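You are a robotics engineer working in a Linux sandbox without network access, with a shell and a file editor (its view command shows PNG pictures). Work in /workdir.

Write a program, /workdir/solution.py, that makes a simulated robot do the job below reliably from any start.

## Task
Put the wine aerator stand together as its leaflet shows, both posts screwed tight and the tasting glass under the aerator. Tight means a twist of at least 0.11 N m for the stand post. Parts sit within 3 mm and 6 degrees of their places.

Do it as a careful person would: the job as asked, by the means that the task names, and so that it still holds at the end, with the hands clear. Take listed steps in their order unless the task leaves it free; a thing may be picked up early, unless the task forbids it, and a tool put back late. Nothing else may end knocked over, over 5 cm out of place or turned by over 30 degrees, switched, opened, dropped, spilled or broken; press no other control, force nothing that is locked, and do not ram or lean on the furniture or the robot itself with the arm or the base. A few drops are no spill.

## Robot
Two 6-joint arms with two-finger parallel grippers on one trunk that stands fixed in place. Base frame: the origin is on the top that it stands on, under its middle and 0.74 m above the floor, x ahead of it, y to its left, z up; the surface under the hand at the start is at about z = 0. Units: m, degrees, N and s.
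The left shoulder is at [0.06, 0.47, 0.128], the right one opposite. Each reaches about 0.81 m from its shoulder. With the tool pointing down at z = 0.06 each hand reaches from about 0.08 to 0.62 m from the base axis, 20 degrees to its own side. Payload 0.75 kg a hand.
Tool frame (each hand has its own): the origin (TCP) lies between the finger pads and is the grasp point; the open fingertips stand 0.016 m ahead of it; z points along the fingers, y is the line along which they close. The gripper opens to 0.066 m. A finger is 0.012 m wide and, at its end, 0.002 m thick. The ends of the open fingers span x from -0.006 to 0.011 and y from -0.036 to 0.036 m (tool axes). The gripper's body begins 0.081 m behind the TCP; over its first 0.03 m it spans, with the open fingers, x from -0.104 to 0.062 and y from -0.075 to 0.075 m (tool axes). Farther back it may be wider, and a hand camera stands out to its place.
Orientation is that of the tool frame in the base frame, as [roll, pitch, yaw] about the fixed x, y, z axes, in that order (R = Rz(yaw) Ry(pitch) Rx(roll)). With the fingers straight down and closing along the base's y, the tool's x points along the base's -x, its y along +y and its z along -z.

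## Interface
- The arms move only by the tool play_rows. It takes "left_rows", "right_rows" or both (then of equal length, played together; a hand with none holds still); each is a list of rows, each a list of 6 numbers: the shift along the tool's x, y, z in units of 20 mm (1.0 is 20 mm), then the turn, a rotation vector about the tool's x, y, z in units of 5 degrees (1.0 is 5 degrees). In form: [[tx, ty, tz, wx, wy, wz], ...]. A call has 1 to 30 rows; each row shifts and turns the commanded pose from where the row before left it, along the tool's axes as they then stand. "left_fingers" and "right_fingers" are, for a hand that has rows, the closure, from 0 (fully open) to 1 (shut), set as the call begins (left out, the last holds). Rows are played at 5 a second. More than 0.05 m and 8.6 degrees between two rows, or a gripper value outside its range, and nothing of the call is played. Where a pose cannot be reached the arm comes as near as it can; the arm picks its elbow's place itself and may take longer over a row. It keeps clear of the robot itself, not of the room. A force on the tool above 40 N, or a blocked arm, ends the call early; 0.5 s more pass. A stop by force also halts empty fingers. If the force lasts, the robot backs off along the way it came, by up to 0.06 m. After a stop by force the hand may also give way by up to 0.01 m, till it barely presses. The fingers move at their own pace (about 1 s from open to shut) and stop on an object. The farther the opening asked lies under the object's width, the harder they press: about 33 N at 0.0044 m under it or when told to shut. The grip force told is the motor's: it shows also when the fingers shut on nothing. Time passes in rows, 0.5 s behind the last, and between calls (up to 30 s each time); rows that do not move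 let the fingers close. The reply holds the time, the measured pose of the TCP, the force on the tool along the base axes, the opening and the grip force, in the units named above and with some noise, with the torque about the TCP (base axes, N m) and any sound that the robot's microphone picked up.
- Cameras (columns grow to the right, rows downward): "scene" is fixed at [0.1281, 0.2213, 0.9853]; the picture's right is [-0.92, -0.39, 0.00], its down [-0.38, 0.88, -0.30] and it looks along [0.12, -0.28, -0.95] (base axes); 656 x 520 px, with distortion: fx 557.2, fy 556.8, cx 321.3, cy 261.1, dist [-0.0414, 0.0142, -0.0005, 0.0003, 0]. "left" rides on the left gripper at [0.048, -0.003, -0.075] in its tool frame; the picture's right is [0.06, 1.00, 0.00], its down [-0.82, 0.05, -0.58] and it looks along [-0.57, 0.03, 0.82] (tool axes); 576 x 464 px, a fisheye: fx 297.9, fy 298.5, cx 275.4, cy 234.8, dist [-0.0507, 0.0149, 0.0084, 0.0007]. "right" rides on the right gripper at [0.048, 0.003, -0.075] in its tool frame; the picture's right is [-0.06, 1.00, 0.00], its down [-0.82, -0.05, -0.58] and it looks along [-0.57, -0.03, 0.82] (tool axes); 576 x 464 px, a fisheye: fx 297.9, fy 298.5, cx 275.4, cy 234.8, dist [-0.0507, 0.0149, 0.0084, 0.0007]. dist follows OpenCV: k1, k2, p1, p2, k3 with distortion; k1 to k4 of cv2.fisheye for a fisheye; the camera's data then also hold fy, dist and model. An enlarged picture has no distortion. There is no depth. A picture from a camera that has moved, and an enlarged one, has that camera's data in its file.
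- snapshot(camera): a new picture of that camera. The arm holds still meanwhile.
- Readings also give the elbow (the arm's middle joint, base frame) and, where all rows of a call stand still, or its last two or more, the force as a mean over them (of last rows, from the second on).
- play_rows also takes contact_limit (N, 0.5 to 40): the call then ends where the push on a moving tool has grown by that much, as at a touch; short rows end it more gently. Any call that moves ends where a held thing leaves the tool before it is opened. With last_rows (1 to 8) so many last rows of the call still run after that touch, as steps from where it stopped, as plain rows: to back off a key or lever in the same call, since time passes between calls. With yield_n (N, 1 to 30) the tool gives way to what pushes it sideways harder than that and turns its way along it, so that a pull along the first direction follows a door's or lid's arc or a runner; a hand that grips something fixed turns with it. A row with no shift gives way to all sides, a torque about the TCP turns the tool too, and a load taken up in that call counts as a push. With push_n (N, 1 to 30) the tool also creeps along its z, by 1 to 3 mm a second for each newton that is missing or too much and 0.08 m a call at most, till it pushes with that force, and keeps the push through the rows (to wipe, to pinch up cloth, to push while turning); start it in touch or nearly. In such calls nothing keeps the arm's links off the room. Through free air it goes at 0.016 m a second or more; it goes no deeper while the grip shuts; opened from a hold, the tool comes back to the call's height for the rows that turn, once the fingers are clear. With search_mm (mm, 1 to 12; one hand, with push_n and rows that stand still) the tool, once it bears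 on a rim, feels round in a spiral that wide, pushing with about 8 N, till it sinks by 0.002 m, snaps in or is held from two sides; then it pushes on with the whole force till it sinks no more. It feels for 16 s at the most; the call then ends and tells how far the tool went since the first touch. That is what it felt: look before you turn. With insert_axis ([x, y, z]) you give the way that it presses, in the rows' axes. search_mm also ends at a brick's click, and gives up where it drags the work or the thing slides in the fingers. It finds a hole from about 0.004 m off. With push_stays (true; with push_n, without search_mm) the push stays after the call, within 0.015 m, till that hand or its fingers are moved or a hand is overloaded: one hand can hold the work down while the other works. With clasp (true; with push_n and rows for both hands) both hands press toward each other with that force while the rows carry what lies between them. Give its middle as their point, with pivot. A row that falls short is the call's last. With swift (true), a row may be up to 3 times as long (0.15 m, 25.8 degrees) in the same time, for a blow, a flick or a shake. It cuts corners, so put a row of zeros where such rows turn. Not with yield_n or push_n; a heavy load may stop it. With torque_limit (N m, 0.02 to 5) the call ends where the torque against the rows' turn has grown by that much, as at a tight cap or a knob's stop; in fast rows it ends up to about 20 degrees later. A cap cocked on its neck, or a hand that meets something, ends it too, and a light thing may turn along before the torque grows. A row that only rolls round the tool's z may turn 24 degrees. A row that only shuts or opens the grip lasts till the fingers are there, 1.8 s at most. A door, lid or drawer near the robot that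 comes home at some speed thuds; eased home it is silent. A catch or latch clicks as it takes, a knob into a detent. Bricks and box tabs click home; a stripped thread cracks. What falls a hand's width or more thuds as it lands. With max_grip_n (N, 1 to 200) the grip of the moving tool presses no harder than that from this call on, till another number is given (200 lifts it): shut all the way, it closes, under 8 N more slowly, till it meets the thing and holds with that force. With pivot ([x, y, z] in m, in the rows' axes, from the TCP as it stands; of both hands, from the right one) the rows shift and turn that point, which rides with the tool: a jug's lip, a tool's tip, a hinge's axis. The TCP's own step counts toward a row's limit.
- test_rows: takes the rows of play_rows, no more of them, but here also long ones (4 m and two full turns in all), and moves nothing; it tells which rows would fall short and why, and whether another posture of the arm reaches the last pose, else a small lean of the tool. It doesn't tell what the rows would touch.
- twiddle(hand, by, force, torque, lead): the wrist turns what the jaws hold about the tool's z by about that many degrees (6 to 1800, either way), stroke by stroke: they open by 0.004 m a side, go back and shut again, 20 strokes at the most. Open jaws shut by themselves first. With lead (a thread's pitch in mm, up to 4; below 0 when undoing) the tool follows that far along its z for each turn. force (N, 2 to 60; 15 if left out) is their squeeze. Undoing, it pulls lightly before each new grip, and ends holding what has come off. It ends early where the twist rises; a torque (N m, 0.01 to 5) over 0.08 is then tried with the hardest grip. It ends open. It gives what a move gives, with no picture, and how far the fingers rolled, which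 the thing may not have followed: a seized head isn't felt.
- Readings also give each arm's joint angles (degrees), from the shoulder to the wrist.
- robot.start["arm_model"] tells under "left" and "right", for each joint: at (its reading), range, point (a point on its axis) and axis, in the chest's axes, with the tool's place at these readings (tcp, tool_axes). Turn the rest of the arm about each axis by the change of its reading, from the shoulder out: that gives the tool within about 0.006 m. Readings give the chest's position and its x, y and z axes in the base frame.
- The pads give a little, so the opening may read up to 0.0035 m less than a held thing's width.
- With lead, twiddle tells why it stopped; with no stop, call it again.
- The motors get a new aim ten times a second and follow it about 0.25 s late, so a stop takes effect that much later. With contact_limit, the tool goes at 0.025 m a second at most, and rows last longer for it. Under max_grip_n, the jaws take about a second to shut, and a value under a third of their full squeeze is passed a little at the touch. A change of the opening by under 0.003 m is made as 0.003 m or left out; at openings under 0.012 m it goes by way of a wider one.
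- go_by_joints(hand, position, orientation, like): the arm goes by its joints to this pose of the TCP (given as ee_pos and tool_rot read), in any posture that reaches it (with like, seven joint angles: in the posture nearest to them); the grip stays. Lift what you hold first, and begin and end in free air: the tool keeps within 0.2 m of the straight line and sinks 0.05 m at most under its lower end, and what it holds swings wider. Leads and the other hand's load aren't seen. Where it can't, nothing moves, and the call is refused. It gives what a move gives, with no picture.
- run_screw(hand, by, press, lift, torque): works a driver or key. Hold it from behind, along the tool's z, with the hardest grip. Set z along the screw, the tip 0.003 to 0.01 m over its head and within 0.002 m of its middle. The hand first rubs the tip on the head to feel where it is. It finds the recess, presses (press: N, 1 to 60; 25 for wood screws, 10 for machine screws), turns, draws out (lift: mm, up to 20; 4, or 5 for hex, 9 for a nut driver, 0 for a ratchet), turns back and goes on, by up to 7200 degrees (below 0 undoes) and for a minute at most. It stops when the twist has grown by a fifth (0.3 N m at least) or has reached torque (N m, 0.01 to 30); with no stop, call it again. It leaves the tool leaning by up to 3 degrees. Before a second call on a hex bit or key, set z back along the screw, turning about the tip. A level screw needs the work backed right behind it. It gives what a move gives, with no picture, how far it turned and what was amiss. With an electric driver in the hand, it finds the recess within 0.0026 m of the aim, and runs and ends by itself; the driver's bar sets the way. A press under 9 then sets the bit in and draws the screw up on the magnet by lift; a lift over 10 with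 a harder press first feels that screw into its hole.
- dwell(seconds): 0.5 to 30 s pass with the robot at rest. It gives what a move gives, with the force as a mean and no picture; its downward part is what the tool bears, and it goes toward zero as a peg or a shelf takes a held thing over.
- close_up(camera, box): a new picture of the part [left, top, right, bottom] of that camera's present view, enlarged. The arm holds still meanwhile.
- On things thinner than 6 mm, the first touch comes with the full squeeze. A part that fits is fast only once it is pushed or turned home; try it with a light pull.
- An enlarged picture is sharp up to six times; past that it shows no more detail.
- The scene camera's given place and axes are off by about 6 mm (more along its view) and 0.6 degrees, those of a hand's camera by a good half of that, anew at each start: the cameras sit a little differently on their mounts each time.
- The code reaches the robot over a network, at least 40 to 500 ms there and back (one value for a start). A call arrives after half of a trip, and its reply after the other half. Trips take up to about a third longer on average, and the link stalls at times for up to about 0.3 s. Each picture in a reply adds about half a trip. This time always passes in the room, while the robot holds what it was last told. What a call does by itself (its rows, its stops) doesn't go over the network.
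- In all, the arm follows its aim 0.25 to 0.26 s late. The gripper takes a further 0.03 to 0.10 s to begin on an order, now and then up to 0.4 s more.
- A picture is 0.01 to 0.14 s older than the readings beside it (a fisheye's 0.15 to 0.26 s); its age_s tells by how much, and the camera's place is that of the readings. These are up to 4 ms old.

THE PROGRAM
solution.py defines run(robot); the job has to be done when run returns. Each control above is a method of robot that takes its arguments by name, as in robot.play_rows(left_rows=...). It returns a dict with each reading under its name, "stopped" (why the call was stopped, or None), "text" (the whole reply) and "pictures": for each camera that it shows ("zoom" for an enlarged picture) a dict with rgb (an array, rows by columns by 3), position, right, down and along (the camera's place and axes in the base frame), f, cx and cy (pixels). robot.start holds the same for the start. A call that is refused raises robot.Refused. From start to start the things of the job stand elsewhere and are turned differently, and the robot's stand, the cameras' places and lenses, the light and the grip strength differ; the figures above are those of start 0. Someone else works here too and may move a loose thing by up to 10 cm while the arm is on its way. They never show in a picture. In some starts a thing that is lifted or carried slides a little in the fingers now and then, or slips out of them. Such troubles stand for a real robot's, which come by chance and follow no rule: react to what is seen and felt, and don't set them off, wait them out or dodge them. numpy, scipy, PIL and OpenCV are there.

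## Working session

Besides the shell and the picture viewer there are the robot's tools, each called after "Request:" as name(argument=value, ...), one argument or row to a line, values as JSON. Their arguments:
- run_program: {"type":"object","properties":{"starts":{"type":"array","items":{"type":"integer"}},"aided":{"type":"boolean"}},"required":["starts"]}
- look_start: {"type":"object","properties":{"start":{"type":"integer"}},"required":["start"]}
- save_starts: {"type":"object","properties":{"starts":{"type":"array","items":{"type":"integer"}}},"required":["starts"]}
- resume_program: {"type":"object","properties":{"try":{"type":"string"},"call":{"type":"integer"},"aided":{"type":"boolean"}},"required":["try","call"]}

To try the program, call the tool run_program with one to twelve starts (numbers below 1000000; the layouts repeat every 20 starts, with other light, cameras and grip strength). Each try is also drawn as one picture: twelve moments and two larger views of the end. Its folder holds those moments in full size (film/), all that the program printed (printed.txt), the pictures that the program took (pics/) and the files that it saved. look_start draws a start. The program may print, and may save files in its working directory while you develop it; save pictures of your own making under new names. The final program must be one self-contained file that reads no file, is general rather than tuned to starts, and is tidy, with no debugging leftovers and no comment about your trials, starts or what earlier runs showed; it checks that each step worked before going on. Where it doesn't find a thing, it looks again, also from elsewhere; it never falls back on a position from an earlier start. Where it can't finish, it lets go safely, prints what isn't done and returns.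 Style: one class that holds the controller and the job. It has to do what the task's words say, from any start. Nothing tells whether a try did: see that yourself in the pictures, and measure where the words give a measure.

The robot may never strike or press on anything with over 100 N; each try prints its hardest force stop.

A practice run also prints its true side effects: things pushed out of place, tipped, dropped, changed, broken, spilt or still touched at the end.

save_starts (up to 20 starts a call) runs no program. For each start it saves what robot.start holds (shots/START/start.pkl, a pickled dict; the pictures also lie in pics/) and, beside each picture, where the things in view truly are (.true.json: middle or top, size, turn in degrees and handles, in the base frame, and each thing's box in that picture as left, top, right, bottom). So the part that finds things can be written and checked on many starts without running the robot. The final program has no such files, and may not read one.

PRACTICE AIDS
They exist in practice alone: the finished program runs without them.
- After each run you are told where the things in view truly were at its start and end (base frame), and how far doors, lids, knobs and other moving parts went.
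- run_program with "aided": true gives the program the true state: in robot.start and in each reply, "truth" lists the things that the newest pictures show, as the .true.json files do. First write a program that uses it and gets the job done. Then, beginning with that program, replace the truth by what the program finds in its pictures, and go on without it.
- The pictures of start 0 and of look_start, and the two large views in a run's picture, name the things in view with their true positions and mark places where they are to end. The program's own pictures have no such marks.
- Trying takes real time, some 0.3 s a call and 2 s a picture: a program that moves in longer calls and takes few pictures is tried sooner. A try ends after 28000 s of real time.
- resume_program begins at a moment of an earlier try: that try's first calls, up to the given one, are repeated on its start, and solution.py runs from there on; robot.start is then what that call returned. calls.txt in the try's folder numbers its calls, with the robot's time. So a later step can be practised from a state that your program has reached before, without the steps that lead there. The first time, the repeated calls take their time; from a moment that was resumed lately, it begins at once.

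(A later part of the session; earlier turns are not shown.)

View /tmp/c113.png

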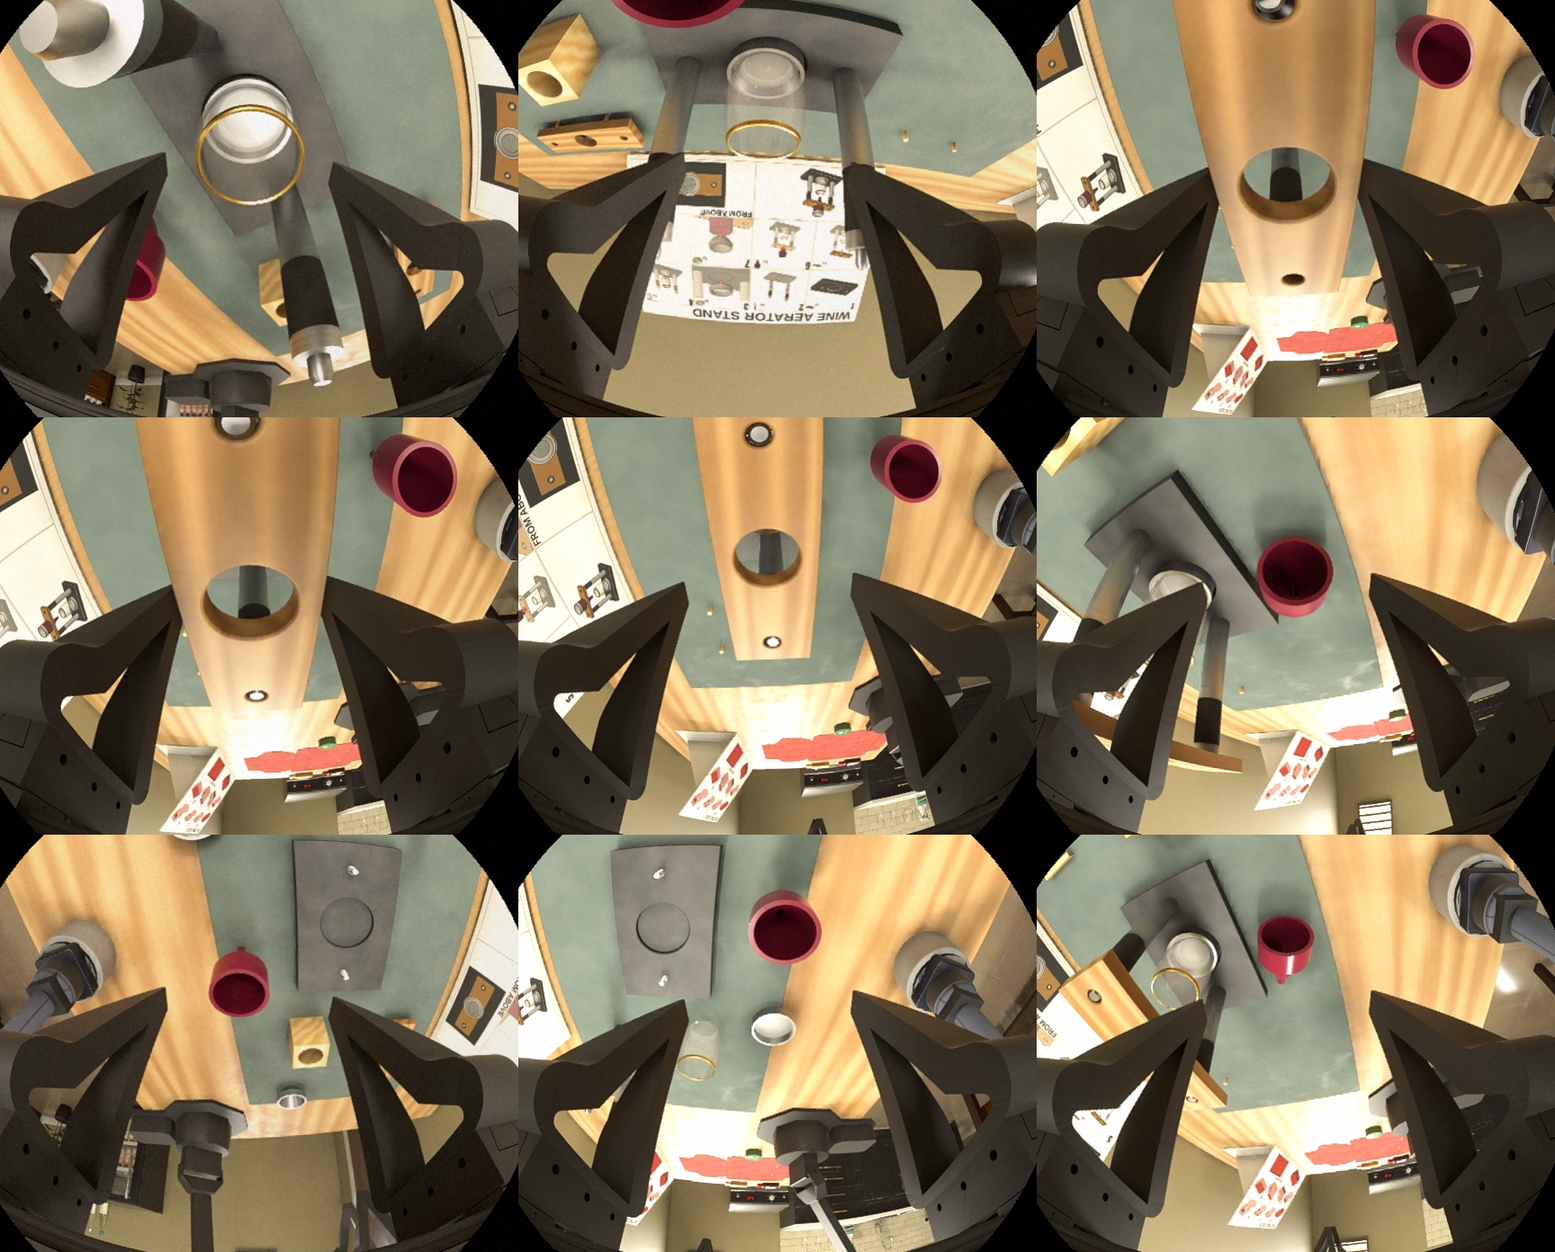

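```bash
cd /workdir; cmp solution.py runs/039_start129/solution.py && echo "identical to the file last run"; python3 -c "import ast;t=ast.parse(open('solution.py').read());print([n.name for n in t.body if isinstance(n,ast.ClassDef)])"; grep -nE "open\(|pickle|DBG|truth|np\.load|imread|imwrite" solution.py; grep -nE "^(import|from) " solution.py; cat runs/039_start*/printed.txt | sort | uniq -c
```

```text
identical to the file last run
['StandAssembler']
698:    def is_open(a, b, growth):
706:        if is_open(*ends, growth):
720:                if not is_open(nodes[a], nodes[b], growth):
3:from types import SimpleNamespace
5:import cv2
6:import numpy as np
7:from numpy.lib.stride_tricks import sliding_window_view
8:from scipy.sparse.csgraph import dijkstra
9:from scipy.spatial.transform import Rotation
     12 The stand is put together.
```

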